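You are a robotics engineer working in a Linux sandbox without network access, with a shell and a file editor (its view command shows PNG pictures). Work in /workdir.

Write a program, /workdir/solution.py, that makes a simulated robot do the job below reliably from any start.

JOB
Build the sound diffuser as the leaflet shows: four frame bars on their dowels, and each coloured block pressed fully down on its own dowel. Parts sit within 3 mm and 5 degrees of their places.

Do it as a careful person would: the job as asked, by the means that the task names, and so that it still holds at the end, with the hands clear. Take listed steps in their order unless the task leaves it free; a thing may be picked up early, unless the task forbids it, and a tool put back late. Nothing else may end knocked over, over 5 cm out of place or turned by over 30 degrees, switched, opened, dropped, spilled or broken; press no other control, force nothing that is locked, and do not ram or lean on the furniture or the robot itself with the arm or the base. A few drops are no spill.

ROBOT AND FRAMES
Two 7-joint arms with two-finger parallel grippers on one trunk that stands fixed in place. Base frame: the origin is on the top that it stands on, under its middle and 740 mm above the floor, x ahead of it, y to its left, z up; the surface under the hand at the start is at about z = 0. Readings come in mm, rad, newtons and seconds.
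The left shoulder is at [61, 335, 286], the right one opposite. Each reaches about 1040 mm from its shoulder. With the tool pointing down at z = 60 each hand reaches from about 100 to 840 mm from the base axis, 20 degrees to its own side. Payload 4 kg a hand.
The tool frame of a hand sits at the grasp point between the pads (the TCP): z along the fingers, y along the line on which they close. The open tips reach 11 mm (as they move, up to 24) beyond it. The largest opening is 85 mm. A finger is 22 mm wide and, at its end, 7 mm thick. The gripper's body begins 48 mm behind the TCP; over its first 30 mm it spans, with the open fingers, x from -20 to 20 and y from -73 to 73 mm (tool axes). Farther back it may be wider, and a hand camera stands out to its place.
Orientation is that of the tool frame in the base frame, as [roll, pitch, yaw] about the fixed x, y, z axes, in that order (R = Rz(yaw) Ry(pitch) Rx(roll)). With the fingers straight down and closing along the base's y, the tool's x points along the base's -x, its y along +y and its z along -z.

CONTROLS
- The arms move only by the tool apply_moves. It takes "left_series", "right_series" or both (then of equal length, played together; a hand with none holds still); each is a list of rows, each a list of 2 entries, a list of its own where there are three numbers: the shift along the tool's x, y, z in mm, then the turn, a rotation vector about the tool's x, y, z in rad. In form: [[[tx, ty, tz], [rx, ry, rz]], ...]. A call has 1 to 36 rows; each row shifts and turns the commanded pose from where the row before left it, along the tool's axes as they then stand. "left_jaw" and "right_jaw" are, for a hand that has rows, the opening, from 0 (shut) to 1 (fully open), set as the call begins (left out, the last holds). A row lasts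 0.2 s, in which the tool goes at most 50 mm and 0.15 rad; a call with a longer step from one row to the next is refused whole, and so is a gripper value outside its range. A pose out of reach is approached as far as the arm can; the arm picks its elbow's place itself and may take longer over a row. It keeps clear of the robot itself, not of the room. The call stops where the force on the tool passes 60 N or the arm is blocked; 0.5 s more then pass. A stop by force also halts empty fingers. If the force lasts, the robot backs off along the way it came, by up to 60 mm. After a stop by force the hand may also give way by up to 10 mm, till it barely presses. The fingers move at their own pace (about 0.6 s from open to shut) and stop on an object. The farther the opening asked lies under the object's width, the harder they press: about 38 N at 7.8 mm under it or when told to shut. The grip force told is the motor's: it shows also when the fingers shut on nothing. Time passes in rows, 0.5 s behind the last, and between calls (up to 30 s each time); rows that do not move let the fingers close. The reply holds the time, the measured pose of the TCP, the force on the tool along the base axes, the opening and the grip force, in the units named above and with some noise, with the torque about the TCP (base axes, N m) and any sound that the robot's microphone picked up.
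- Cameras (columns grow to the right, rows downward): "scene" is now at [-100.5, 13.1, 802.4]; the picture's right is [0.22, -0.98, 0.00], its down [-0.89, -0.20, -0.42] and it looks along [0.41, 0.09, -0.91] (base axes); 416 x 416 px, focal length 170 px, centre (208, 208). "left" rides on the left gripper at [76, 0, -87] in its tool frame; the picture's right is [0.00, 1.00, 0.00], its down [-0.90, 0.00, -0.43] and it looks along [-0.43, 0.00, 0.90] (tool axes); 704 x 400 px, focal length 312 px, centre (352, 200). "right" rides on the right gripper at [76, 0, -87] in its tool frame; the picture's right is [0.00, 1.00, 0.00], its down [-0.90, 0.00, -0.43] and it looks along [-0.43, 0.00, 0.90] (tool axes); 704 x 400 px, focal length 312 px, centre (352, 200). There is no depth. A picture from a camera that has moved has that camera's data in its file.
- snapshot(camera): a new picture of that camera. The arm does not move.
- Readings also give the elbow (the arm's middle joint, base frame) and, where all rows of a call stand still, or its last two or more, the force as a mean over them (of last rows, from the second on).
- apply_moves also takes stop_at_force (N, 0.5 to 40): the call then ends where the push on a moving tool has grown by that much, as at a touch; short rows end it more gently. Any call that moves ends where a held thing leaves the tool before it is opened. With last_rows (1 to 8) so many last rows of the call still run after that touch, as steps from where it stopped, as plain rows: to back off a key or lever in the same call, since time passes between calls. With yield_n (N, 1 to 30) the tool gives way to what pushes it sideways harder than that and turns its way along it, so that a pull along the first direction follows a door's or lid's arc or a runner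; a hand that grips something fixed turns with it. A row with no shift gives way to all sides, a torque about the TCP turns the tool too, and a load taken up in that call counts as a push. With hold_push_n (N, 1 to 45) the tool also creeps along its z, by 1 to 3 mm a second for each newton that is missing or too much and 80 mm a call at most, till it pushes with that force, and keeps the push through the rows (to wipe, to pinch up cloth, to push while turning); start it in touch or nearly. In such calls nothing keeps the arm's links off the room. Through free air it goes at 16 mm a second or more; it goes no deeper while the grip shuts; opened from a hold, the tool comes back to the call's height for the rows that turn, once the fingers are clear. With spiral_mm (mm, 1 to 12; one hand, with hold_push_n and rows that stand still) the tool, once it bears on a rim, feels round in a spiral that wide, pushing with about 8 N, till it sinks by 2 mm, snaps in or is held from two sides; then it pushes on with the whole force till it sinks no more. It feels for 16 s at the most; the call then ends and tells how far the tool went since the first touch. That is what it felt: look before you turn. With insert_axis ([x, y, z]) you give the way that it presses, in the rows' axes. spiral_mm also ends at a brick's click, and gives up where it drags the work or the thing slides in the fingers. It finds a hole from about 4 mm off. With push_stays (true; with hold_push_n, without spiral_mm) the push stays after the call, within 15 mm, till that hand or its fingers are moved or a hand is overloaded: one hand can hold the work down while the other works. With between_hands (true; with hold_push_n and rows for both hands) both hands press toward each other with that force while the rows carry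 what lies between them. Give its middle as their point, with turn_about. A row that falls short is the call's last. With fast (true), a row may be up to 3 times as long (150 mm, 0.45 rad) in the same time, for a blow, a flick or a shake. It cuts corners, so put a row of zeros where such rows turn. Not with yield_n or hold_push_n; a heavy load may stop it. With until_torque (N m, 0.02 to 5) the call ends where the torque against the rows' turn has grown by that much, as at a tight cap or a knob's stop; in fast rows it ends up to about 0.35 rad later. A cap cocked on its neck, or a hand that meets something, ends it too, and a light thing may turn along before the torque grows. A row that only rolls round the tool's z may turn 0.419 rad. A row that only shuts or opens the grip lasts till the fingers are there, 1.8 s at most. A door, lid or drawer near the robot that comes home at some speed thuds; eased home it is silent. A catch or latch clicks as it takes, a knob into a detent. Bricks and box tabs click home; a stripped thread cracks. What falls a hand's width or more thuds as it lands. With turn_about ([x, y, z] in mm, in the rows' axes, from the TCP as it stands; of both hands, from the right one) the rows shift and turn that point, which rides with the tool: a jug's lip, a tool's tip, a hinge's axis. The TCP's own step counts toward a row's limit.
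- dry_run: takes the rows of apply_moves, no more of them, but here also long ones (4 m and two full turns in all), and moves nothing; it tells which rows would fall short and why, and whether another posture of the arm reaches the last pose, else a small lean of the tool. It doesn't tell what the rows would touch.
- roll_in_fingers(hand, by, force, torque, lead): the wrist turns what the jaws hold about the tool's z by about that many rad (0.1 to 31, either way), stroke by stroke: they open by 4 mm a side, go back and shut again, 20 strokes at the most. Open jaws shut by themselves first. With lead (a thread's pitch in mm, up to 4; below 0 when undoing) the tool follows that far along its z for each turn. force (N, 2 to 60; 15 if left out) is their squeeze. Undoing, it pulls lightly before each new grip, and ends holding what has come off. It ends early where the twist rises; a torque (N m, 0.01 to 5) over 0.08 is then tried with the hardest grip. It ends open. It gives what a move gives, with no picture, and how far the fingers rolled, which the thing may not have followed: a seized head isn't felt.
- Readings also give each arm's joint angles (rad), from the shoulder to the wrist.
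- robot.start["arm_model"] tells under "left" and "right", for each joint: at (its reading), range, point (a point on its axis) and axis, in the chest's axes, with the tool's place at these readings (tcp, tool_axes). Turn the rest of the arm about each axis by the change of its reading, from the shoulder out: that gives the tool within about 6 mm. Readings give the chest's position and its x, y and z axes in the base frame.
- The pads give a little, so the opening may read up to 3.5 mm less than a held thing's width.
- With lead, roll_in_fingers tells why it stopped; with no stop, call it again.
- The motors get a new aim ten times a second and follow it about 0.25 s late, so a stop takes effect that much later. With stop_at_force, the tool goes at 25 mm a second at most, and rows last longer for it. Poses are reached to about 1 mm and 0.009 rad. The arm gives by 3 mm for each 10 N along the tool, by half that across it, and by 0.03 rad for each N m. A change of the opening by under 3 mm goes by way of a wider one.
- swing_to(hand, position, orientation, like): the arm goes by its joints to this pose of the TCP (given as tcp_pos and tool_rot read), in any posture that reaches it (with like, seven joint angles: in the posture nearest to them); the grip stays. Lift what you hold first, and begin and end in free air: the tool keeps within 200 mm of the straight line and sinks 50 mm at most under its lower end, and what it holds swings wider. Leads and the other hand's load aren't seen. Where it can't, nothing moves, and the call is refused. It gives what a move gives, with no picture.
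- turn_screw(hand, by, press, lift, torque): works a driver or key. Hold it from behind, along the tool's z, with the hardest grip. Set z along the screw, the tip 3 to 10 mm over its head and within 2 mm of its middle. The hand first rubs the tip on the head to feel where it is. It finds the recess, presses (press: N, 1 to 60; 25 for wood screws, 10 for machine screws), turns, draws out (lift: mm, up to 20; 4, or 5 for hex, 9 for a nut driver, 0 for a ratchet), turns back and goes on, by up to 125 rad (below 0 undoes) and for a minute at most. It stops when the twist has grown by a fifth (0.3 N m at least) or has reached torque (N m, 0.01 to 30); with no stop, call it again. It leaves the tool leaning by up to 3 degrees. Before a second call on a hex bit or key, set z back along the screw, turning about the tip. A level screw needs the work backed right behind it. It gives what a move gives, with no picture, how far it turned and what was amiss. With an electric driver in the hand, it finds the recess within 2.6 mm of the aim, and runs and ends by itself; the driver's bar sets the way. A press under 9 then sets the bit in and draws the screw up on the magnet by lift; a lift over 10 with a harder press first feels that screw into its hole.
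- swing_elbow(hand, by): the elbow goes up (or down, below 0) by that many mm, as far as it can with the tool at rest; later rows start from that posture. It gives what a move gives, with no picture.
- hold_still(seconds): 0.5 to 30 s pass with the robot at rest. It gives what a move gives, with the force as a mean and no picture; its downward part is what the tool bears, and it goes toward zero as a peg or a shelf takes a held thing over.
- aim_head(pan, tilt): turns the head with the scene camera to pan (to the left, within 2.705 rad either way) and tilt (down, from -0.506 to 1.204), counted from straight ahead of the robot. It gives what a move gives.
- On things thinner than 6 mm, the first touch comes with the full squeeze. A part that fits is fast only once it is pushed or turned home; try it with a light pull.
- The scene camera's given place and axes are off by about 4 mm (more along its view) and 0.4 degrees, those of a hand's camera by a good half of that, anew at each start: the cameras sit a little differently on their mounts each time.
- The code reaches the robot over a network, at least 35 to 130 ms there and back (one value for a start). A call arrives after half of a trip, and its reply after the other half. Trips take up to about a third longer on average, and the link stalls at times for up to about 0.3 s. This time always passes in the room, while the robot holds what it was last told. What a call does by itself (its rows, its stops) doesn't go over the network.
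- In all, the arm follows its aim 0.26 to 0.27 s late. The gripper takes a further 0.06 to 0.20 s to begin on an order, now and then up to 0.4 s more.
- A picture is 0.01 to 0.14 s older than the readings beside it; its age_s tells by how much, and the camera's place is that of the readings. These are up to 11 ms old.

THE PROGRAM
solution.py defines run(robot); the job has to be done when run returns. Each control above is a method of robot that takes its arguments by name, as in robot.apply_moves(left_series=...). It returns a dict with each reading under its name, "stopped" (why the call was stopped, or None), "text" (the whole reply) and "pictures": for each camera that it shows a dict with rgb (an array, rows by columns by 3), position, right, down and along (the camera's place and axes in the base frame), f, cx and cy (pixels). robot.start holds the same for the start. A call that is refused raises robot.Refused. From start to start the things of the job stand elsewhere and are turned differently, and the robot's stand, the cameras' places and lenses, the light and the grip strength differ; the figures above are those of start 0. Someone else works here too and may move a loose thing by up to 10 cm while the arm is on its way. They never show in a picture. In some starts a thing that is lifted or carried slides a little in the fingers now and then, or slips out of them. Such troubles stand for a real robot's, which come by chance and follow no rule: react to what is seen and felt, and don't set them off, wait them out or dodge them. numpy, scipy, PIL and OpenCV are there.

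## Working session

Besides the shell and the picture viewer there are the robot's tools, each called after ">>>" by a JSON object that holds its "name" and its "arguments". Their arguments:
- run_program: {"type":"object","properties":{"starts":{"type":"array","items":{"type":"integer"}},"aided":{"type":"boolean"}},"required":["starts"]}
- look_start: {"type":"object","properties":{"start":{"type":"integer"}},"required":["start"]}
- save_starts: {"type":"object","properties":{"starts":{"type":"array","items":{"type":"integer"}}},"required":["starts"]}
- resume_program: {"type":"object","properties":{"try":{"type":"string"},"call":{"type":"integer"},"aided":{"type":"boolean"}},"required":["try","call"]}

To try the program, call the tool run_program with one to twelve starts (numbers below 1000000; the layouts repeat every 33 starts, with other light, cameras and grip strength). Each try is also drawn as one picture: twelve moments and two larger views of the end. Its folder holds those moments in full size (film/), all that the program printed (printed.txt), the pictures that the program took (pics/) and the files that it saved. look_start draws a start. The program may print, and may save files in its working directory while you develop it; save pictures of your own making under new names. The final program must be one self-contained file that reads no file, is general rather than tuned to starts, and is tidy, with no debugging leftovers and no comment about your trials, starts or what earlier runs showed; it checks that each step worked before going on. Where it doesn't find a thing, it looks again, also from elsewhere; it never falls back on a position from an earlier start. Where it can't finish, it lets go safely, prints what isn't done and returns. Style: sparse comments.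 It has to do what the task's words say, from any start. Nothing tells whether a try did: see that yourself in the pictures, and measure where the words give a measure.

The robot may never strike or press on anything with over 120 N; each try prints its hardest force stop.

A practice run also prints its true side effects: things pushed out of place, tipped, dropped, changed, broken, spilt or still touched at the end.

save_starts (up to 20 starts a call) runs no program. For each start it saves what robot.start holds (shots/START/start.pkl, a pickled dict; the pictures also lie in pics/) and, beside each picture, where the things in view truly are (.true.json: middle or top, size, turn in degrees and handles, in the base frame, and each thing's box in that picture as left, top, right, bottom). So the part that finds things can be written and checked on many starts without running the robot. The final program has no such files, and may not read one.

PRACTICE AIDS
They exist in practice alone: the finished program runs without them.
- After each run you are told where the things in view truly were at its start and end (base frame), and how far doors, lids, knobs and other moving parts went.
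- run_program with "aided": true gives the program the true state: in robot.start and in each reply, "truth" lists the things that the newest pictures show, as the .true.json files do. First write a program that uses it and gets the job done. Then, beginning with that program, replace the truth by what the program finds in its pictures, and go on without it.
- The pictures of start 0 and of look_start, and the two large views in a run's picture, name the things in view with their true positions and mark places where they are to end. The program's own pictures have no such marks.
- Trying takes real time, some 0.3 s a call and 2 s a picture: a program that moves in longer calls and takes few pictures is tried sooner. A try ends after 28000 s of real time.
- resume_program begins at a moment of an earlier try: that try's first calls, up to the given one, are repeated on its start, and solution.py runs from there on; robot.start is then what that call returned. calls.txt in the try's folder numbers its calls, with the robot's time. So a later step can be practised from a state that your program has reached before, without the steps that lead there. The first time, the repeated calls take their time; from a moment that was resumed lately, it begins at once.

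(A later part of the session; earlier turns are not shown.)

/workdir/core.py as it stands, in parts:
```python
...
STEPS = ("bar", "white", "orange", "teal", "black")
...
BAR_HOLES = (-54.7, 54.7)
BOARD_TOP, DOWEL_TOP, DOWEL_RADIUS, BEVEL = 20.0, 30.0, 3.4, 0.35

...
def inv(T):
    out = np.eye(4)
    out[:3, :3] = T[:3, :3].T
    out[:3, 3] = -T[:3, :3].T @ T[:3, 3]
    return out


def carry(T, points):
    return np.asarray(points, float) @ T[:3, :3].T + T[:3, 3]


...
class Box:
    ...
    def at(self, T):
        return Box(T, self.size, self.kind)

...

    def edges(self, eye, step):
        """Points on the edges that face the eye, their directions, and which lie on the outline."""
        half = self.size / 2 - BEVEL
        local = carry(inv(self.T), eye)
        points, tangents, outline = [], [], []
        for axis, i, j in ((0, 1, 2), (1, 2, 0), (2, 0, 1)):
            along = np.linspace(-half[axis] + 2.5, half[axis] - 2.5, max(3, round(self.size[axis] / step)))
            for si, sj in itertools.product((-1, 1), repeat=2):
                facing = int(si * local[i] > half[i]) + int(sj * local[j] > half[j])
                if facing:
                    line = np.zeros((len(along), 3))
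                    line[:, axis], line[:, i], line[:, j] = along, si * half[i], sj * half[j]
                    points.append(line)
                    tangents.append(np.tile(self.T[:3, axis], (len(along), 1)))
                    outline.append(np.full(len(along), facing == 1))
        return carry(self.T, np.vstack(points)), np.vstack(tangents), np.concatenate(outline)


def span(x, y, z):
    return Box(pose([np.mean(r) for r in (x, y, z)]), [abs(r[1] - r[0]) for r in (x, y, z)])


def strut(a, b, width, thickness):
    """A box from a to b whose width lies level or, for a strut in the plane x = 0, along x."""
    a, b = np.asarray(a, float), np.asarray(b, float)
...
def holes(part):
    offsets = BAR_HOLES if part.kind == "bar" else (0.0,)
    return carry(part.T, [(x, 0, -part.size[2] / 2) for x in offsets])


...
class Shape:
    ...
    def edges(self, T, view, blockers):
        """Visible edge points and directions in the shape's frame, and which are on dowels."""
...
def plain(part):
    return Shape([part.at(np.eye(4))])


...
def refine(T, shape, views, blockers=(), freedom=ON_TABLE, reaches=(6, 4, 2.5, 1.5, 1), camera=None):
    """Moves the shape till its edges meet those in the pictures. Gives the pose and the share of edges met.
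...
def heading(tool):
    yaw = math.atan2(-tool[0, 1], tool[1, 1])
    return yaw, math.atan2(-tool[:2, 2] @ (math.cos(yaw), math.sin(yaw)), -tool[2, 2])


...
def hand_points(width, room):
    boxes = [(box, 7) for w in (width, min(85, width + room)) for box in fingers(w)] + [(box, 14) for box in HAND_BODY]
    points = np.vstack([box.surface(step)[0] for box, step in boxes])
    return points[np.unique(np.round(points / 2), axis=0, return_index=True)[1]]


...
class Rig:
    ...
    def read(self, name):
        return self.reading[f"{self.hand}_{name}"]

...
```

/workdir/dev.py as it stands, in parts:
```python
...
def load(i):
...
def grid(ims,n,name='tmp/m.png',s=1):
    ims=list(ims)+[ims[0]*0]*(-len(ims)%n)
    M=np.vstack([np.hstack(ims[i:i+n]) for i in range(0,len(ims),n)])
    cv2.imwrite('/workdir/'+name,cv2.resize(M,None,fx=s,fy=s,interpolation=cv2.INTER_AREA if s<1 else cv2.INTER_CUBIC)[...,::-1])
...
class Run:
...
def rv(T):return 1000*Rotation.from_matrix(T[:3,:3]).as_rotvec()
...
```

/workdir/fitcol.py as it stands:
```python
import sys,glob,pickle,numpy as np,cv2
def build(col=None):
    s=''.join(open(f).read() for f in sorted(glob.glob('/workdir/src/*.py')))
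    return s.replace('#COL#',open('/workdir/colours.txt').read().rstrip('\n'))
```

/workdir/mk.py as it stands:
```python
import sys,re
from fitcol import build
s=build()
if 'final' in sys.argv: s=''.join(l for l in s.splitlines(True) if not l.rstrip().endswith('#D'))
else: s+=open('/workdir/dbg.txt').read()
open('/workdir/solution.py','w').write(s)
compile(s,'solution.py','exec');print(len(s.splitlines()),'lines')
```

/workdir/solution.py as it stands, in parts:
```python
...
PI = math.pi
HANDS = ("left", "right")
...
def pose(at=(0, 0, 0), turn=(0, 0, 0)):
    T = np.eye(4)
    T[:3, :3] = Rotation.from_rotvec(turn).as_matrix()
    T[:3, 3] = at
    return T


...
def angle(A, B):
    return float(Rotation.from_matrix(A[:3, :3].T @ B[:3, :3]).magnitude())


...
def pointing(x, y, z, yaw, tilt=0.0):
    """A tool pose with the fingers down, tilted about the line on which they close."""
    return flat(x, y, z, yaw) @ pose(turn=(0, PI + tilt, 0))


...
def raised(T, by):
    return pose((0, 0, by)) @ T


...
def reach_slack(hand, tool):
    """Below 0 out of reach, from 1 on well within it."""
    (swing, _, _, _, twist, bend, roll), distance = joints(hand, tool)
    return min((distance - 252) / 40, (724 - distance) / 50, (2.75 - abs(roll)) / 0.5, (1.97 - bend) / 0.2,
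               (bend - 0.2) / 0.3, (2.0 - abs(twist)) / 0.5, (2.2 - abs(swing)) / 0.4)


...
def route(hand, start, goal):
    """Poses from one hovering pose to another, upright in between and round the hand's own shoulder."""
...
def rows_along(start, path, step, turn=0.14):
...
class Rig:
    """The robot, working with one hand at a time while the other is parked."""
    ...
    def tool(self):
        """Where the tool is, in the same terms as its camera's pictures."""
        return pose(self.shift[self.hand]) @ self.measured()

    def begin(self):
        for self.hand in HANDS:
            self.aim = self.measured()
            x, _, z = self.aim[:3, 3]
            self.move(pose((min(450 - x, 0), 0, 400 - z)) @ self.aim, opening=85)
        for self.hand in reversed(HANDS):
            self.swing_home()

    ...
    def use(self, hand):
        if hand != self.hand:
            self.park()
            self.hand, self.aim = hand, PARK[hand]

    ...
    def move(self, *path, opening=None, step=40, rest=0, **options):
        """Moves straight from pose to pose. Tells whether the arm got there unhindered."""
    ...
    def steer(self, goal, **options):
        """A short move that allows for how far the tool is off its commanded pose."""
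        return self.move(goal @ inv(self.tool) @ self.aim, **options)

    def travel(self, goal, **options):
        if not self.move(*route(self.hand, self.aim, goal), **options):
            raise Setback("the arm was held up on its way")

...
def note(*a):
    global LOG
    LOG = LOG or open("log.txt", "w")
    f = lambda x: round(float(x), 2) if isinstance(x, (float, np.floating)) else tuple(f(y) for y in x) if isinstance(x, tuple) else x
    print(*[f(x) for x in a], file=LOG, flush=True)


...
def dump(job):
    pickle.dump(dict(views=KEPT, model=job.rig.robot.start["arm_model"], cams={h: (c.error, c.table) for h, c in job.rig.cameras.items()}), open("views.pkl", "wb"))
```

View /workdir/tmp/m.png

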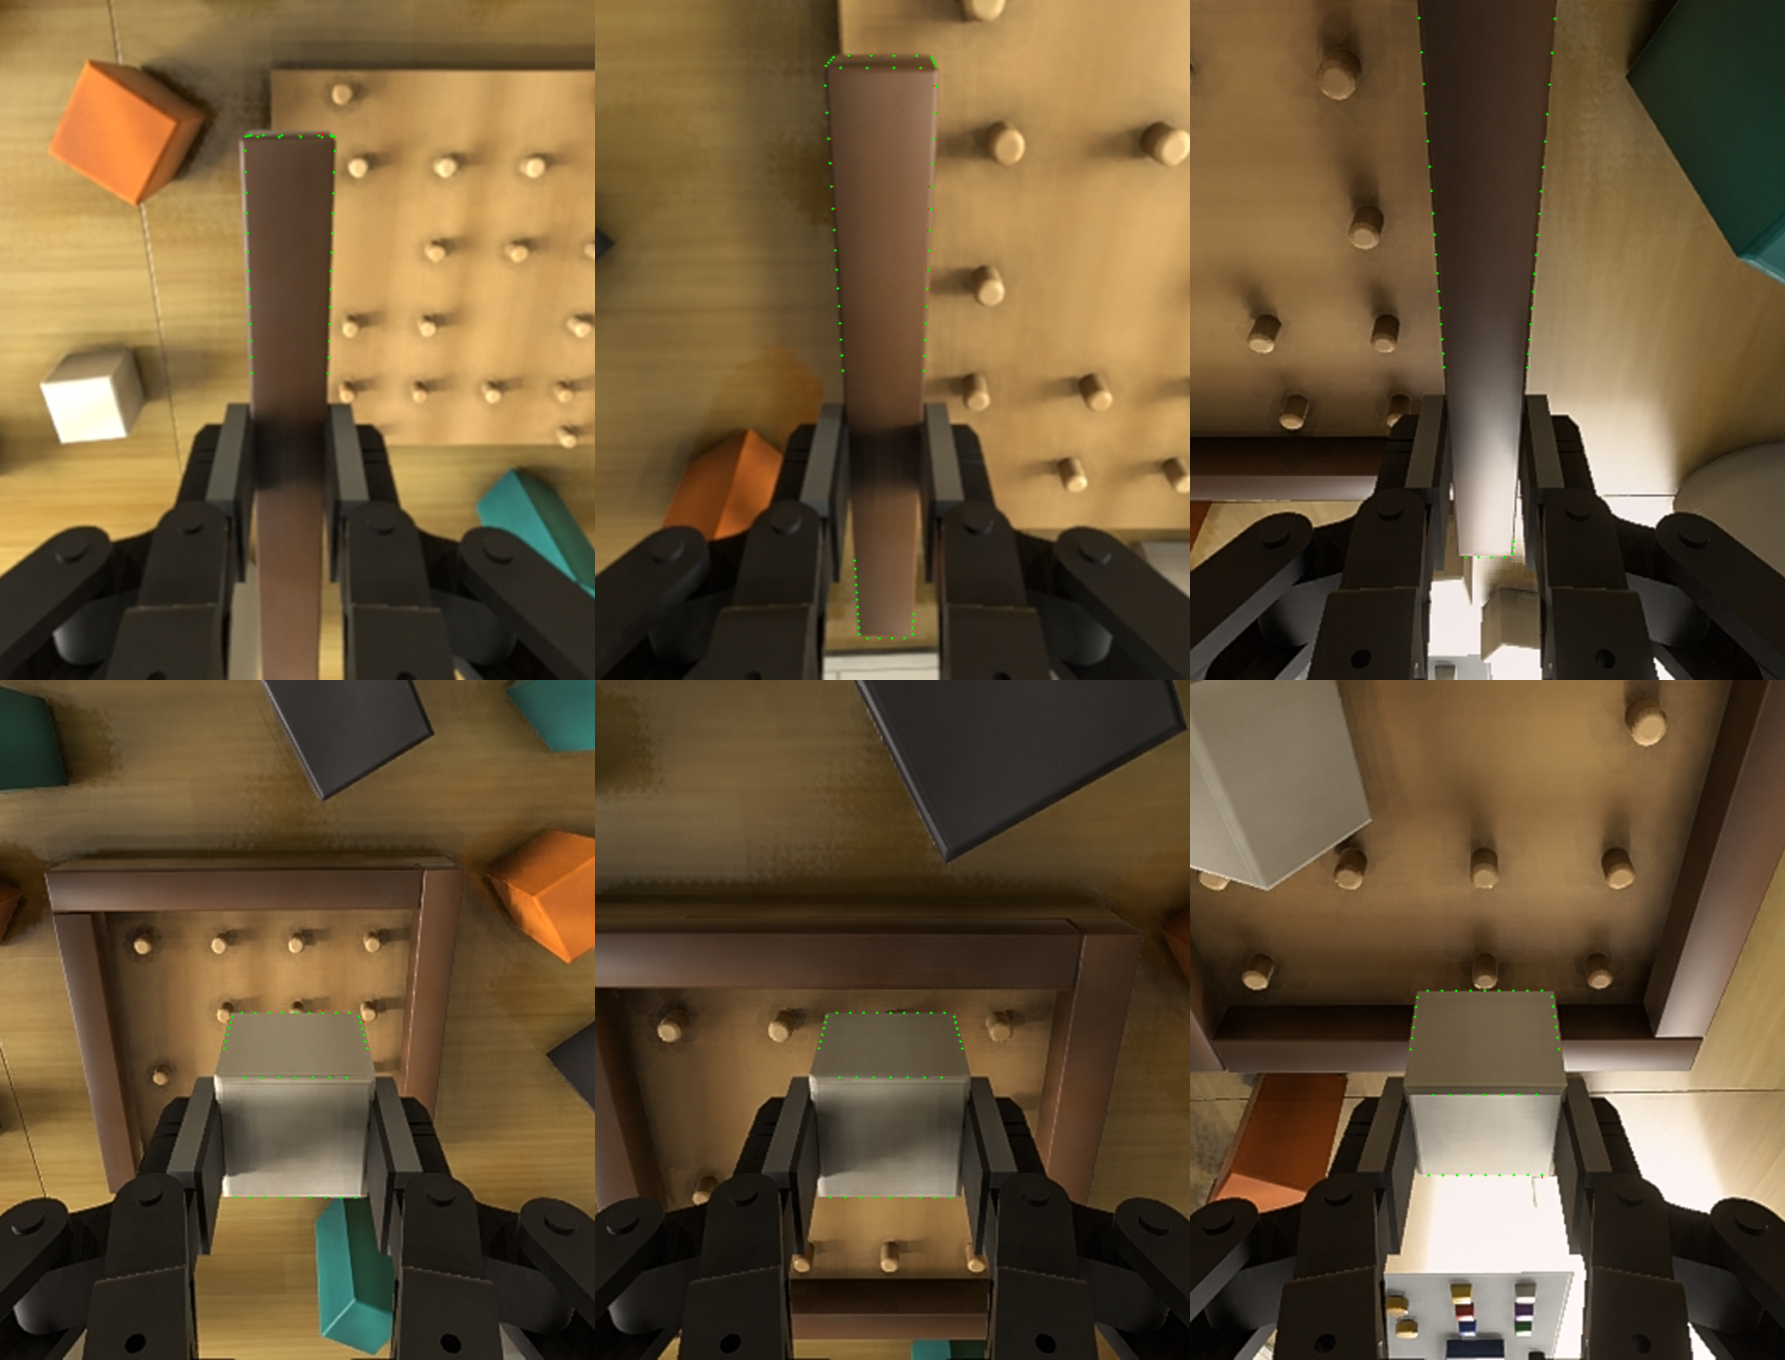

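```bash
cd /workdir; python mk.py; cat >> solution.py <<'E'


def run(robot):
    import re
    rig = Rig(robot); rig.begin()
    rng = np.random.default_rng(0)
    out = []
    for hand in HANDS:
        rig.use(hand)
        P = pointing(330, 80, 200, 1.6 if hand == "left" else 3.1)
        rig.travel(P)
        note("still")
        for i in range(4): rig.move(rest=3)
        note("down")
        for i in range(1, 7): rig.move(raised(P, -3 * i))
        note("x steps")
        P = rig.aim
        for i in (1, 2, 3, 4, 3, 2, 1, 0): rig.move(pose((0.6 * i, 0, 0)) @ P)
        note("y steps")
        for i in (1, 2, 3, 4, 3, 2, 1, 0): rig.move(pose((0, 0.6 * i, 0)) @ P)
        note("steer")
        for i in range(5):
            rig.steer(P); note("   off", rig.tool[:3, 3] - P[:3, 3], 1000 * angle(rig.tool, P))
        rig.move(raised(P, 60))
    for hand in HANDS:
        rig.use(hand)
        for k in range(70):
            az, yaw, tilt, z = rng.uniform(-2.2, 1.0), rng.uniform(0, 2 * PI), rng.choice([0, .15, -.15, .3, -.3, .45, -.45, -.6]), rng.choice([40, 165, 240])
            path = [pointing(60 + r * math.cos(az), 330 + r * math.sin(az), z, yaw, tilt) for r in np.arange(300, 70, -10)]
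            ok = [reach_slack(hand, T) > 0 for T in path]
            if not all(ok[:8]): continue
            rows = rows_along(rig.aim, route(hand, rig.aim, path[0]) + path[1:], 400, 1.0)
            r = robot.dry_run(**{hand + "_series": rows})
            msg = [v for k, v in r.items() if "fall short" in k]
            out.append((hand, path, len(rows), msg, rig.reading))
    pickle.dump(out, open("dry.pkl", "wb"))
E
```

```text
1096 lines
```

>>> {"name": "run_program", "arguments": {"starts": [4]}}

```text
start 4: the program ran to its end; ended at 101 s after 145 calls; force stops 0; side effects: none; picture: runs/012_start4/film.png
truly, at the start (base frame, mm): diffuser back board middle [324.0, 91.0, 15.0], turned -88.0 degrees; frame bar middle [484.0, 421.0, 9.0], turned 119.0 degrees; frame bar middle [291.0, -186.0, 9.0], turned 179.0 degrees; frame bar middle [335.0, 403.0, 9.0], turned 170.0 degrees; frame bar middle [170.0, -136.0, 9.0], turned 93.0 degrees; white block middle [457.0, 281.0, 18.0], turned -69.0 degrees; white block middle [166.0, 25.0, 18.0], turned -28.0 degrees; white block middle [350.0, 475.0, 18.0], turned 104.0 degrees; orange block middle [481.0, -4.0, 30.0], turned -139.0 degrees; orange block middle [477.0, 177.0, 30.0], turned 29.0 degrees; orange block middle [292.0, -50.0, 30.0], turned 171.0 degrees; orange block middle [371.0, 241.0, 30.0], turned -10.0 degrees; teal block middle [280.0, -114.0, 43.0], turned 165.0 degrees; teal block middle [256.0, 247.0, 43.0], turned -10.0 degrees; teal block middle [239.0, -242.0, 43.0], turned -88.0 degrees; teal block middle [349.0, 307.0, 43.0], turned 142.0 degrees
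truly, at the end (base frame, mm): diffuser back board middle [324.0, 91.0, 15.0], turned -88.0 degrees; frame bar middle [484.0, 421.0, 9.0], turned 119.0 degrees; frame bar middle [291.0, -186.0, 9.0], turned 179.0 degrees; frame bar middle [335.0, 403.0, 9.0], turned 170.0 degrees; frame bar middle [170.0, -136.0, 9.0], turned 93.0 degrees; white block middle [457.0, 281.0, 18.0], turned -69.0 degrees; white block middle [166.0, 25.0, 18.0], turned -28.0 degrees; white block middle [350.0, 475.0, 18.0], turned 104.0 degrees; orange block middle [481.0, -4.0, 30.0], turned -139.0 degrees; orange block middle [477.0, 177.0, 30.0], turned 29.0 degrees; orange block middle [292.0, -50.0, 30.0], turned 171.0 degrees; orange block middle [371.0, 241.0, 30.0], turned -10.0 degrees; teal block middle [280.0, -114.0, 43.0], turned 165.0 degrees; teal block middle [256.0, 247.0, 43.0], turned -10.0 degrees; teal block middle [239.0, -242.0, 43.0], turned -88.0 degrees; teal block middle [349.0, 307.0, 43.0], turned 142.0 degrees
```

```bash
cd /workdir; d=$(ls -d runs/*_start4 | tail -1); sed -n 3,39p $d/log.txt | cut -c7-90 | sed 's/F \[.*//' ; grep off $d/log.txt | tail -5; python - <<E
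from dev import *
import re
O=pickle.load(open('$d/dry.pkl','rb'))
for h,path,n,msg,rd in O:
    ok=[reach_slack(h,T)>0 for T in path];lim=ok.index(False) if False in ok else 23
    if not msg: continue
    r=int(re.search(r'(\d+)',msg[0]).group(1));i=r-1-(n-23)
    if i>=lim: continue
    T=path[max(i,0)];pts=carry(T,hand_points(85,0));d=np.linalg.norm(pts[:,:2]-(60,330),axis=1)
    ax=carry(T,[(0,0,-z) for z in (0,100,200,310)]);da=np.linalg.norm(ax[:,:2]-(60,330),axis=1)
    print(h[0],i,lim,T[:3,3].round(),np.round(heading(T),2),'mind %.0f z %.0f'%(d.min(),pts[d.argmin(),2]),da.round(),re.search(r': (.*?);',msg[0]).group(1)[-22:])
print(len(O))
E
```

```text
mv 22.7 l [330.  80. 200.] e [-1.  -0.3  0.7] [-2.  2.  1.] 

mv 23.9 l [330.  80. 200.] e [-0.6  0.   0.9] [-2.  2.  1.] 
mv 25.1 l [330.  80. 200.] e [-0.7  0.   0.8] [-2.  2.  1.] 
mv 26.3 l [330.  80. 200.] e [-0.7  0.   0.9] [-2.  2.  1.] 
mv 27.5 l [330.  80. 200.] e [-0.7  0.   0.9] [-2.  2.  1.] 

mv 28.3 l [330.  80. 197.] e [0.1 0.4 0.4] [-2.  2.  1.] 
mv 29.1 l [330.  80. 194.] e [0.1 0.4 0.2] [-2.  2.  1.] 
mv 29.9 l [330.  80. 191.] e [ 0.4 -0.4  0.3] [-2.  2.  1.] 
mv 30.6 l [330.  80. 188.] e [0.3 0.1 0.5] [-2.  2.  1.] 
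mv 31.4 l [330.  80. 185.] e [ 0.7 -0.1  0.1] [-2.  2.  1.] 
mv 32.2 l [330.  80. 182.] e [ 0.7 -0.5  0.8] [-2.  2.  1.] 
s
mv 33.0 l [330.6  80.  182. ] e [ 0.1 -0.4  0.8] [-2.  2.  1.] 
mv 33.8 l [331.2  80.  182. ] e [0.6 0.  0.9] [-2.  2.  1.] 
mv 34.6 l [331.8  80.  182. ] e [-0.1  0.   0.8] [-2.  2.  1.] 
mv 35.4 l [332.4  80.  182. ] e [0.4 0.4 0.4] [-2.  2.  1.] 
mv 36.1 l [331.8  80.  182. ] e [-0.2 -0.1  0.5] [-2.  2.  1.] 
mv 36.9 l [331.2  80.  182. ] e [-0.6 -0.3  0.5] [-2.  2.  1.] 
mv 37.7 l [330.6  80.  182. ] e [ 0.1 -0.3  0.6] [-2.  2.  1.] 
mv 38.5 l [330.  80. 182.] e [-0.2 -0.6  0.5] [-2.  2.  1.] 
s
mv 39.3 l [330.   80.6 182. ] e [-0.3  0.1  0.5] [-2.  2.  1.] 
mv 40.1 l [330.   81.2 182. ] e [-0.3 -0.7  0.5] [-2.  2.  1.] 
mv 40.9 l [330.   81.8 182. ] e [-0.7 -0.1  0.7] [-2.  2.  1.] 
mv 41.6 l [330.   82.4 182. ] e [-0.6 -0.8  0.8] [-2.  2.  1.] 
mv 42.5 l [330.   81.8 182. ] e [-0.6 -0.2  0.8] [-2.  2.  1.] 
mv 43.2 l [330.   81.2 182. ] e [-0.6  0.4  0.8] [-2.  2.  1.] 
mv 44.0 l [330.   80.6 182. ] e [-0.3 -0.3  0.5] [-2.  2.  1.] 
mv 44.8 l [330.  80. 182.] e [-0.2 -0.7  0.6] [-2.  2.  1.] 

mv 45.6 l [330.2  80.7 181.4] e [ 0.3 -0.2 -0.2] [-4.  3.  1.] 
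 [ 0.5  0.5 -0.8] 2.62
mv 46.5 l [329.7  80.2 182.2] e [-0.2 -0.1  0.3] [ 3. -1.  2.] 
 [-0.5  0.1  0.5] 8.39
mv 47.4 l [330.2  80.1 181.7] e [ 0.3 -0.5  0.6] [-1.  0.  4.] 
   off [-0.9  0.5  0. ] 3.16
   off [ 0.2 -0.4 -0.1] 9.75
   off [ 0.3 -0.6  0.9] 2.64
   off [ 0.   1.2 -0.7] 2.64
   off [-0.8 -0.5  0.4] 2.64
l -1 17 [-103.   78.  240.] [-1.17  0.45] mind 244 z 277 [300. 326. 356. 392.]  meet the robot's body
l 0 14 [ 40.  31. 165.] [-0.86 -0.  ] mind 221 z 285 [300. 300. 300. 300.]  meet the robot's body
l 18 23 [177. 303. 240.] [2.41 0.3 ] mind 18 z 494 [120.  95.  74.  59.]  meet the robot's body
l 22 23 [136. 306. 165.] [ 2.12 -0.45] mind 46 z 160 [ 80. 116. 156. 202.]  meet the robot's body
l -1 21 [-46.  49. 240.] [-1.05  0.3 ] mind 241 z 341 [300. 320. 341. 365.]  meet the robot's body
l 21 23 [145. 300. 240.] [ 1.88 -0.6 ] mind 45 z 238 [ 90. 132. 182. 240.]  meet the robot's body
l -1 11 [-26.  43. 240.] [-2.33 -0.45] mind 131 z 521 [300. 262. 226. 190.]  meet the robot's body
l 17 23 [147. 233. 240.] [-2.39 -0.15] mind 55 z 280 [130. 131. 133. 137.]  meet the robot's body
l 20 23 [127. 404. 240.] [ 2.89 -0.45] mind 47 z 241 [100. 126. 160. 202.]  meet the robot's body
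l 20 23 [142. 273. 240.] [-2.96  0.15] mind 31 z 535 [100.  90.  82.  75.]  meet the robot's body
l 0 21 [ 14.  34. 240.] [-0.17 -0.15] mind 225 z 280 [300. 300. 301. 303.]  meet the robot's body
l 20 23 [149. 284. 240.] [2.78 0.15] mind 13 z 561 [100.  85.  70.  54.]  meet the robot's body
l 21 23 [142. 368. 240.] [ 2.61 -0.45] mind 43 z 241 [ 90. 120. 157. 200.]  meet the robot's body
l 19 23 [169. 318. 240.] [ 1.72 -0.6 ] mind 49 z 276 [110. 136. 177. 230.]  meet the robot's body
l 18 23 [158. 399. 240.] [-1.18 -0.15] mind 46 z 283 [120. 124. 130. 138.]  meet the robot's body
l 17 22 [144. 429. 240.] [-0.47 -0.6 ] mind 51 z 270 [130. 129. 151. 192.]  meet the robot's body
l 18 23 [164. 270. 240.] [ 0.56 -0.3 ] mind 36 z 324 [120. 109. 106. 112.]  meet the robot's body
l 16 23 [190. 279. 240.] [ 0.04 -0.3 ] mind 16 z 531 [140. 114.  89.  67.]  meet the robot's body
l 20 23 [154. 296. 240.] [-2.5 -0.6] mind 51 z 243 [100. 139. 187. 244.]  meet the robot's body
l -1 23 [-56.  53. 240.] [ 3.14 -0.3 ] mind 216 z 324 [300. 290. 282. 278.]  meet the robot's body
r 0 23 [41. 31. 40.] [ 2.44 -0.6 ] mind 249 z 43 [300. 337. 379. 428.]  meet the robot's body
r -1 23 [-55.  53. 240.] [0.44 0.15] mind 211 z 561 [300. 289. 279. 267.]  meet the robot's body
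r 19 23 [168. 311.  40.] [ 3.12 -0.  ] mind 52 z 166 [110. 110. 110. 110.]  meet the robot's body
r 16 23 [165. 237. 240.] [-3.09  0.45] mind 54 z 317 [140. 113.  99. 104.] uld meet the other arm
r -1 23 [-38.  46.  40.] [-2.65 -0.15] mind 210 z 144 [300. 289. 279. 268.]  meet the robot's body
r 18 23 [ 55. 210. 240.] [-0.23 -0.  ] mind 44 z 281 [120. 120. 120. 120.] uld meet the other arm
r 18 23 [155. 256. 165.] [-1.17  0.3 ] mind 50 z 266 [120. 146. 174. 205.] uld meet the other arm
r 3 22 [239. 128.  40.] [-0.77 -0.6 ] mind 52 z 291 [270. 214. 158.  96.] uld meet the other arm
r 17 23 [126. 218. 165.] [2.62 0.3 ] mind 25 z 402 [130. 105.  84.  68.] uld meet the other arm
r -1 23 [-20.  41.  40.] [2.56 0.15] mind 221 z 129 [300. 296. 292. 289.]  meet the robot's body
r 17 23 [181. 283. 165.] [ 0.59 -0.15] mind 57 z 254 [130. 122. 116. 110.] uld meet the other arm
r -1 23 [-55.  53. 165.] [ 2.99 -0.  ] mind 224 z 206 [300. 300. 300. 300.]  meet the robot's body
r 19 23 [133. 248.  40.] [-2.6 -0.6] mind 44 z 76 [110. 133. 171. 223.]  meet the robot's body
r 0 23 [-6. 37. 40.] [-1.72  0.15] mind 216 z 129 [300. 315. 330. 346.]  meet the robot's body
r 19 23 [ 58. 220. 165.] [-0.86  0.15] mind 50 z 265 [110. 122. 134. 148.] uld meet the other arm
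r 2 23 [283. 161.  40.] [-0.64 -0.6 ] mind 62 z 291 [280. 224. 167. 105.] uld meet the other arm
r 19 23 [170. 333.  40.] [ 2.06 -0.3 ] mind 52 z 77 [110. 126. 146. 172.]  meet the robot's body
r -1 18 [-97.  75. 240.] [1.03 0.45] mind 122 z 521 [300. 257. 213. 165.]  meet the robot's body
r 19 23 [161. 286. 240.] [0.08 0.15] mind 32 z 329 [110. 123. 137. 152.] uld meet the other arm
r 17 23 [189. 342. 165.] [-2.22  0.45] mind 42 z 242 [130. 105.  95. 106.] uld meet the other arm
r 16 23 [143. 217. 240.] [-0.05 -0.45] mind 50 z 317 [140. 118. 109. 118.] uld meet the other arm
r 0 23 [ 17.  33. 240.] [-2.58  0.45] mind 249 z 350 [300. 330. 363. 401.]  meet the robot's body
r 18 23 [ 83. 212.  40.] [0.46 0.45] mind 41 z 71 [120. 116. 128. 155.]  meet the robot's body
r -1 23 [-24.  42. 165.] [2.84 0.3 ] mind 225 z 206 [300. 301. 305. 312.]  meet the robot's body
r 18 23 [ 74. 211. 165.] [-1.58  0.3 ] mind 50 z 266 [120. 149. 179. 211.] uld meet the other arm
r 0 23 [58. 30. 40.] [-0.35  0.15] mind 228 z 83 [300. 305. 311. 318.]  meet the robot's body
r 19 23 [144. 259. 240.] [-1.11  0.15] mind 27 z 329 [110. 124. 138. 154.] uld meet the other arm
r 11 23 [246. 367. 165.] [ 0.54 -0.45] mind 25 z 446 [190. 150. 112.  78.] uld meet the other arm
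r 17 23 [ 50. 200. 240.] [-2.6  -0.45] mind 39 z 317 [130. 111. 107. 122.] uld meet the other arm
71
```

```bash
cd /workdir; for s in 1 13; do echo == $s; grep -E 'PLAN|held' runs/011_start$s/log.txt | sed -E 's/PLAN (\w+) (\w).*\) /\1 \2 /; s/ +/ /g' | paste - - - | cut -c1-200; done
```

```text
== 1
bar r [-12.26 -0. 25.64]	 held [ 0.16 -0.41 -1.47] [-0.17 0.04 0.06] 0.94 0.96 0.65	 held [ 0.02 -0.03 -0.08] [-0. 0.05 0. ] 0.92 0.97 0.63
bar l [ 0.6 0. 23.7]	 held [ 1.07 0.53 -1.33] [-0.02 0.05 -0.27] 0.61 0.61 1.62	 held [ 1.14 0.03 -0.66] [-0.02 0.05 -0.06] 0.56 0.6 0.83
 mv 152.2 l [413.7 238.3 62.8] e [ -1.7 -4.7 -10. ] [ 4. -0. -4.] F [0.1, 0.4, 1.8] w 18.1 q3 -0.42 stopped in row 5 (left hand): it sank and bears again, or is held from two sides; the commanded pose
 held [-1.08 -0.31 -0.3 ] [ 0.02 -0.03 0.31] 0.96 0.92 0.98	 mv 186.3 l [316.7 304.5 63.6] e [ -0.4 -0.4 -10.1] [-4. -1. -3.] F [-0.2, -1.5, -1.1] w 18.0 q3 -0.39 stopped in row 5 (left hand): it sank
 held [-1.02 0.73 0.79] [ 0.05 -0.01 0.18] 0.92 0.87 1.13	 held [-0.22 -0.02 0.24] [ 0.02 -0.01 0.13] 0.89 0.92 1.09	white r [ 0. 0. 19.21]
 held [-1.62 -0.04 0.83] [-0.2 -2.06 0.17] 0.82 0.93 2.01	 held [ 0.45 0.17 -0.49] [-0.22 0.02 0.27] 0.97 0.97 0.27	white l [-1.05 0. 19.88]
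 held [-2.37 -0.22 3.07] [-0.04 3.5 0.09] 0.8 0.87 3.51	 held [ 0.03 -0.32 0.02] [-0.04 -0. 0.05] 0.89 0.89 0.08	 mv 298.4 l [344.2 279.6 64.6] e [-1.1 -3.1 -8.1] [26. 1. -2.] F [0.2, 0.5, 0.9] w 35.7
white l [ 3.25 0. 28.22]	 held [-0.31 0.42 -3.42] [ 0.07 0.02 -0.13] 0.81 0.8 1.94	 held [-0.94 -0.11 3.13] [ 0.05 2.12 -0.04] 0.81 0.93 2.11
orange l [ 0. 0. 23.71]	 held [-0.24 0.42 1.02] [ 0.06 -0.01 0. ] 0.59 0.67 0.56	 held [ 1.16 0.21 -1.68] [ 0.01 -3.72 0.04] 0.62 0.67 3.76
orange r [ 0. 0. 23.71]	 held [-0.21 -0.11 0.17] [-0.07 -0. 0.07] 0.91 0.92 0.54	 held [-0.09 -0.13 0.11] [-0.05 0.01 -0.04] 0.87 0.75 1.57
orange r [ 0. 0. 23.71]	 held [ 0.22 -0.2 -0.5 ] [0.25 0.06 0.02] 0.95 0.94 2.02	 held [-1.67 0.15 1.38] [-0.28 1.35 0.12] 0.75 0.9 1.37
 mv 436.0 r [264.1 272.2 81.5] e [ 3.1 -0.9 -7.5] [ 3. -19. -5.] F [-0.3, 1.0, 1.3] w 36.1 q3 -0.18 stopped in row 5 (right hand): it sank and bears again, or is held from two sides; the commanded pos
== 13
bar r [-12.26 0. 25.64]	 held [-0.24 -0.04 -1.37] [-0.09 0.07 -0.05] 0.83 0.91 0.8	 held [ 0.06 -0.03 -0.45] [ 0.04 0.06 -0.01] 0.88 0.94 0.78
 mv 113.4 r [161.5 85.4 60.9] e [-0.3 0.7 -9.4] [ 1. 1. -2.] F [-0.9, -0.4, 0.1] w 17.9 q3 -0.53 stopped in row 5 (right hand): it sank and bears again, or is held from two sides; the commanded pose i
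 held [-0. -0.1 -0.26] [ 0. 0.02 -0.08] 0.94 0.92 0.4	bar l [ 0.6 -0. 23.7]	 held [-0.37 -0.21 -1.77] [-0.01 0.01 -0.19] 0.56 0.61 0.48
 held [ 0.59 -0.04 0.77] [-0. 0.04 0.07] 0.56 0.61 0.68	bar l [36.86 -0. 7.88]	 held [ 0.49 -0.26 -1.2 ] [-0.04 0.04 -0.09] 0.93 0.94 0.3
 held [-1.15 -0.03 0.07] [ 0.02 -0.03 0.05] 0.89 0.89 0.21	white l [ 1.05 0. 19.88]	 held [-0.56 0.21 0.77] [-0.05 2.04 0.11] 0.76 0.84 2.03
 held [ 0.36 -0.25 -0.38] [ 0.03 0.02 -0.01] 0.8 0.81 0.22	white l [-1.05 0. 19.88]	 held [-0.55 -0.56 0.67] [ 0.05 0.01 -0.05] 0.85 0.85 1.25
 held [-0.13 -0.02 0.24] [ 0.01 0.01 -0.01] 0.8 0.8 0.1	white l [ 1.64 -0. 27.84]	 held [-1.29 -0.22 0.5 ] [ 0.07 2.02 -0.09] 0.86 0.89 2.02
 held [ 0.21 -0.09 -0.29] [ 0.04 0.01 -0.05] 0.96 0.99 0.25	orange l [ 0. 0. 23.71]	 held [-0.65 -0.23 0.46] [ 0.05 -0.02 -0.08] 0.87 0.8 2.73
 held [ 0.47 0.02 -0.48] [ 0.03 -0.67 -0.03] 0.7 0.92 0.62	 mv 336.0 l [209.4 36.4 77.8] e [-1.3 -2.7 -7.5] [-2. -0. 5.] F [-1.0, -0.7, -0.4] w 36.0 q3 -0.94 stopped in row 5 (left hand): it sank and 
 held [ 0.57 -0.31 -0.68] [-0.05 -2. 0.16] 0.71 0.82 1.98	 held [ 0.44 -0.12 -1.43] [ 0.02 0.05 -0.01] 0.83 0.85 0.96	orange r [ 4.58 0. 24.52]
 held [-0.31 -0.29 0.47] [-0.03 -0.05 0.05] 0.85 0.85 1.28	 held [-0.05 0.01 0.02] [ 0.11 -0.05 -0.08] 0.86 0.86 1.3	 mv 408.5 r [287.1 140.3 83.5] e [ 0.4 0.2 -7.8] [ 8. -10. 1.] F [0.9, -0.1, 0.1] w
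orange l [10.22 0. 39.62]	 held [0.83 0.04 0.78] [-0.05 0. 0.02] 0.9 0.89 5.34	 held [ 0.09 -0.51 -3.13] [ 0.34 -3.11 -0.2 ] 0.94 1.0 3.11
teal l [ 0. 0. 36.21]	 held [ 0.22 -0.29 -0.53] [0.13 0.03 0.05] 0.94 0.79 2.91	 held [ 0.28 -0.06 -0.19] [-0.07 -0.04 0.13] 0.96 0.79 3.09
teal l [ 0. 0. 36.21]	 held [ 0.26 -0.53 0.39] [-0. 0. 0.09] 0.94 0.94 0.04	 held [ 0.04 -0.03 -0.01] [-0.02 0.01 -0.03] 0.89 0.89 0.07
teal l [ 4.78 -0. 44.6 ]	 held [-0.04 0.19 -1.45] [-0.39 0.05 0.09] 0.93 0.92 0.97	 held [-0.74 -0.18 2.49] [-0.26 1.09 -0.08] 0.76 0.91 1.04
teal r [-5.38 0. 52.56]		
```

```bash
cd /workdir; python - <<'E'
from dev import *
R=Run('011_start13')
ims=[]
for i in (22,37,52,72,77,82):
    v=R[i];ims.append(cv2.resize(v.rgb[95:275,280:425],None,fx=3.2,fy=3.2,interpolation=cv2.INTER_CUBIC) if i!=22 else cv2.resize(v.rgb[10:190,280:425],None,fx=3.2,fy=3.2,interpolation=cv2.INTER_CUBIC))
grid(ims,3)
E
```

```text
(no output)
```

View /workdir/tmp/m.png

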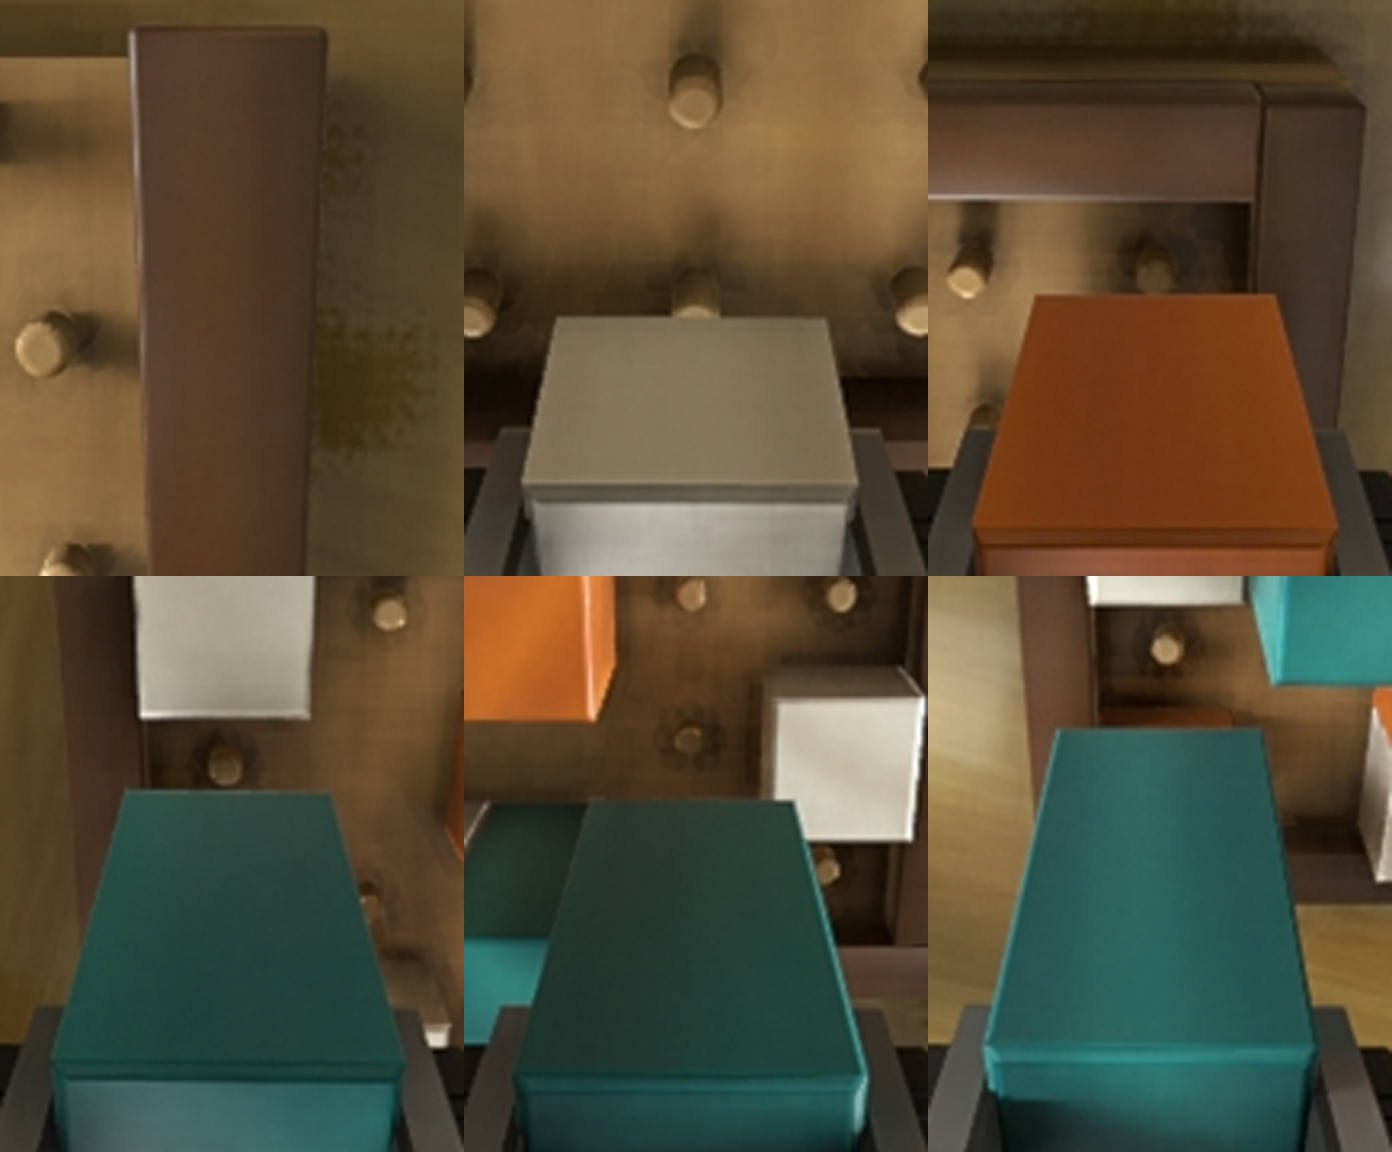

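```bash
cd /workdir; python - <<'E'
s=open('src/a_geom.py').read()
a=s.index("    def edges(self, eye, step):");b=s.index("def span(")
s=s[:a]+'''    def edges(self, eye, step):
        """Points on the edges that face the eye, their directions, and which lie on the outline."""
        half, local = self.size / 2, carry(inv(self.T), eye)
        near = np.linalg.norm(local) < 200
        points, tangents, outline = [], [], []
        for (axis, i, j), si, sj in itertools.product(((0, 1, 2), (1, 0, 2), (2, 0, 1)), (-1, 1), (-1, 1)):
            faces = (si * local[i] > half[i], sj * local[j] > half[j])
            cut = BLOCK_CHAMFER * (j == 2 and sj > 0) if self.kind in STEPS[1:] else BEVEL
            slope = si * local[i] + sj * local[j] > half[i] + half[j] - cut
            if all(faces):
                insets = [(0, cut), (cut, 0)] if near and cut > 1 else [(cut / 2, cut / 2)]
            else:
                insets = [(0, cut) if faces[0] != slope else (cut, 0)] * any(faces)
            along = np.linspace(-half[axis] + 3, half[axis] - 3, max(3, round(self.size[axis] / step / len(insets or "."))))
            for di, dj in insets:
                line = np.zeros((len(along), 3))
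                line[:, axis], line[:, i], line[:, j] = along, si * (half[i] - di), sj * (half[j] - dj)
                points.append(line)
                tangents.append(np.tile(self.T[:3, axis], (len(along), 1)))
                outline.append(np.full(len(along), not all(faces)))
        return carry(self.T, np.vstack(points)), np.vstack(tangents), np.concatenate(outline)


'''+s[b:]
s=s.replace('round(self.size[axis] / step / len(insets or "."))','round(self.size[axis] / step)')
s=s.replace("BOARD_TOP, DOWEL_TOP, DOWEL_RADIUS, BEVEL = 20.0, 30.0, 3.4, 0.35","BOARD_TOP, DOWEL_TOP, DOWEL_RADIUS = 20.0, 30.0, 3.4\nBLOCK_CHAMFER, BEVEL = 1.5, 0.5")
open('src/a_geom.py','w').write(s)
E
cat > t6.py <<'E'
from dev import *
import core
rows={}
for pat in sys.argv[1:]:
    R=Run(pat);prev=None
    for i in range(14,R.n):
        st=R.D['views'][i]['state']
        if not st or not st['held']:prev=None;continue
        v=R[i];prev=prev or v.held;h=prev
        closing=abs(h.T[1,:3])>.7;out=[]
        for give,sw in((1,.002),(10,.2)):
            T,s,n=refine(v.tool@h.T,plain(h),[v],v.built,(*np.where(closing,1,give),*np.where(closing,sw,.008)),(3,2,1.3,.9,.6))
            T=inv(v.tool)@T;out+=[*(holes(h.at(T)).mean(0)-holes(h).mean(0)),*np.degrees(rv(T@inv(h.T))[1:]/1000),s]
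        rows.setdefault((pat[-2:],v.hand[0],h.kind=='bar'),[]).append(out)
for k,x in sorted(rows.items()):
    x=np.array(x);print(k,len(x),'mean',x.mean(0),'\n                   sd  ',x.std(0),'min',x[:,5].min().round(2))
E
python t6.py 011_start13 011_start1/ 011_start12 2>&1 | tail -30
```

```text
Traceback (most recent call last):
  File "/workdir/t6.py", line 5, in <module>
    R=Run(pat);prev=None
  File "/workdir/dev.py", line 49, in __init__
    s.dir=sorted(glob.glob(f'/workdir/runs/{pat}*'))[-1];s.D=pickle.load(open(s.dir+'/views.pkl','rb'));s.cams={h:Camera(h) for h in HANDS}
                                                                         ~~~~^^^^^^^^^^^^^^^^^^^^^^^^^
NotADirectoryError: [Errno 20] Not a directory: '/workdir/runs/011_start1/views.pkl/views.pkl'
```

```bash
cd /workdir; sed -i "s#glob.glob(f'/workdir/runs/{pat}\*'))\[-1\]#glob.glob(f'/workdir/runs/{pat}' if 'start' in pat else f'/workdir/runs/{pat}*'))[-1]#" dev.py; python t6.py 011_start13 011_start1 011_start12 2>&1 | tail -30
```

```text
('12', 'l', False) 4 mean [-0.81 -0.14  0.01  0.   -0.    0.95 -1.11 -0.18  0.3  -0.09 -0.01  0.93] 
                   sd   [0.18 0.07 0.18 0.02 0.04 0.06 0.07 0.04 0.31 0.72 0.05 0.04] min 0.86
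('12', 'l', True) 4 mean [-0.21 -0.08  0.26 -0.01  0.09  0.99 -0.75 -0.13  1.03 -0.36  0.06  0.99] 
                   sd   [0.18 0.04 0.03 0.01 0.06 0.01 0.62 0.07 0.63 0.59 0.11 0.02] min 0.98
('12', 'r', False) 1 mean [-0.68  0.11 -0.45  0.    0.01  0.8  -0.66  0.11 -0.57 -0.26  0.03  0.87] 
                   sd   [0. 0. 0. 0. 0. 0. 0. 0. 0. 0. 0. 0.] min 0.8
('12', 'r', True) 4 mean [-0.55  0.16  0.83 -0.01 -0.11  0.87 -0.95  0.23  3.04 -1.55 -0.08  0.92] 
                   sd   [0.13 0.12 0.42 0.01 0.2  0.09 0.51 0.09 1.79 1.   0.09 0.02] min 0.71
('13', 'l', False) 18 mean [-0.54 -0.28  0.1  -0.02  0.01  0.93 -0.82 -0.28  0.32 -0.13  0.01  0.98] 
                   sd   [0.4  0.14 0.35 0.03 0.11 0.07 0.74 0.16 0.34 1.55 0.1  0.03] min 0.81
('13', 'l', True) 6 mean [-0.3  -0.27  0.93 -0.03  0.01  0.97 -1.28 -0.28  2.01 -0.65  0.05  0.97] 
                   sd   [0.16 0.03 0.13 0.02 0.17 0.02 1.28 0.06 1.14 0.77 0.17 0.03] min 0.94
('13', 'r', False) 2 mean [-0.99 -0.11  0.78 -0.02  0.    0.9  -1.45 -0.1   1.07 -0.42  0.01  0.99] 
                   sd   [0.39 0.15 0.44 0.01 0.04 0.1  0.15 0.15 0.26 0.08 0.04 0.01] min 0.8
('13', 'r', True) 2 mean [-0.52 -0.03  0.66  0.01 -0.09  0.99 -0.53 -0.03  0.72  0.02 -0.09  0.99] 
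                   sd   [0.   0.07 0.1  0.01 0.02 0.01 0.01 0.07 0.08 0.03 0.02 0.01] min 0.98
('t1', 'l', False) 6 mean [-1.2   0.4   0.51  0.01 -0.    0.87 -1.57  0.38  1.11  0.04  0.02  0.91] 
                   sd   [0.24 0.13 0.43 0.02 0.05 0.05 0.37 0.12 0.54 0.4  0.05 0.05] min 0.78
('t1', 'l', True) 6 mean [-0.26  0.53  1.14 -0.02  0.02  0.93 -2.6   0.62  3.49 -0.76  0.09  0.92] 
                   sd   [0.49 0.1  0.8  0.01 0.25 0.05 2.66 0.09 1.05 1.24 0.25 0.09] min 0.86
('t1', 'r', False) 6 mean [-0.96 -0.1  -0.05 -0.02  0.15  0.95 -1.34 -0.04  0.03 -0.55  0.16  0.98] 
                   sd   [0.35 0.18 0.31 0.04 0.12 0.03 0.75 0.21 0.37 0.46 0.13 0.02] min 0.9
('t1', 'r', True) 2 mean [-0.22 -0.39  0.72 -0.03  0.09  0.97 -0.31 -0.38  0.95 -0.2   0.1   0.99] 
                   sd   [0.02 0.02 0.01 0.   0.   0.01 0.03 0.02 0.05 0.04 0.   0.01] min 0.97
```

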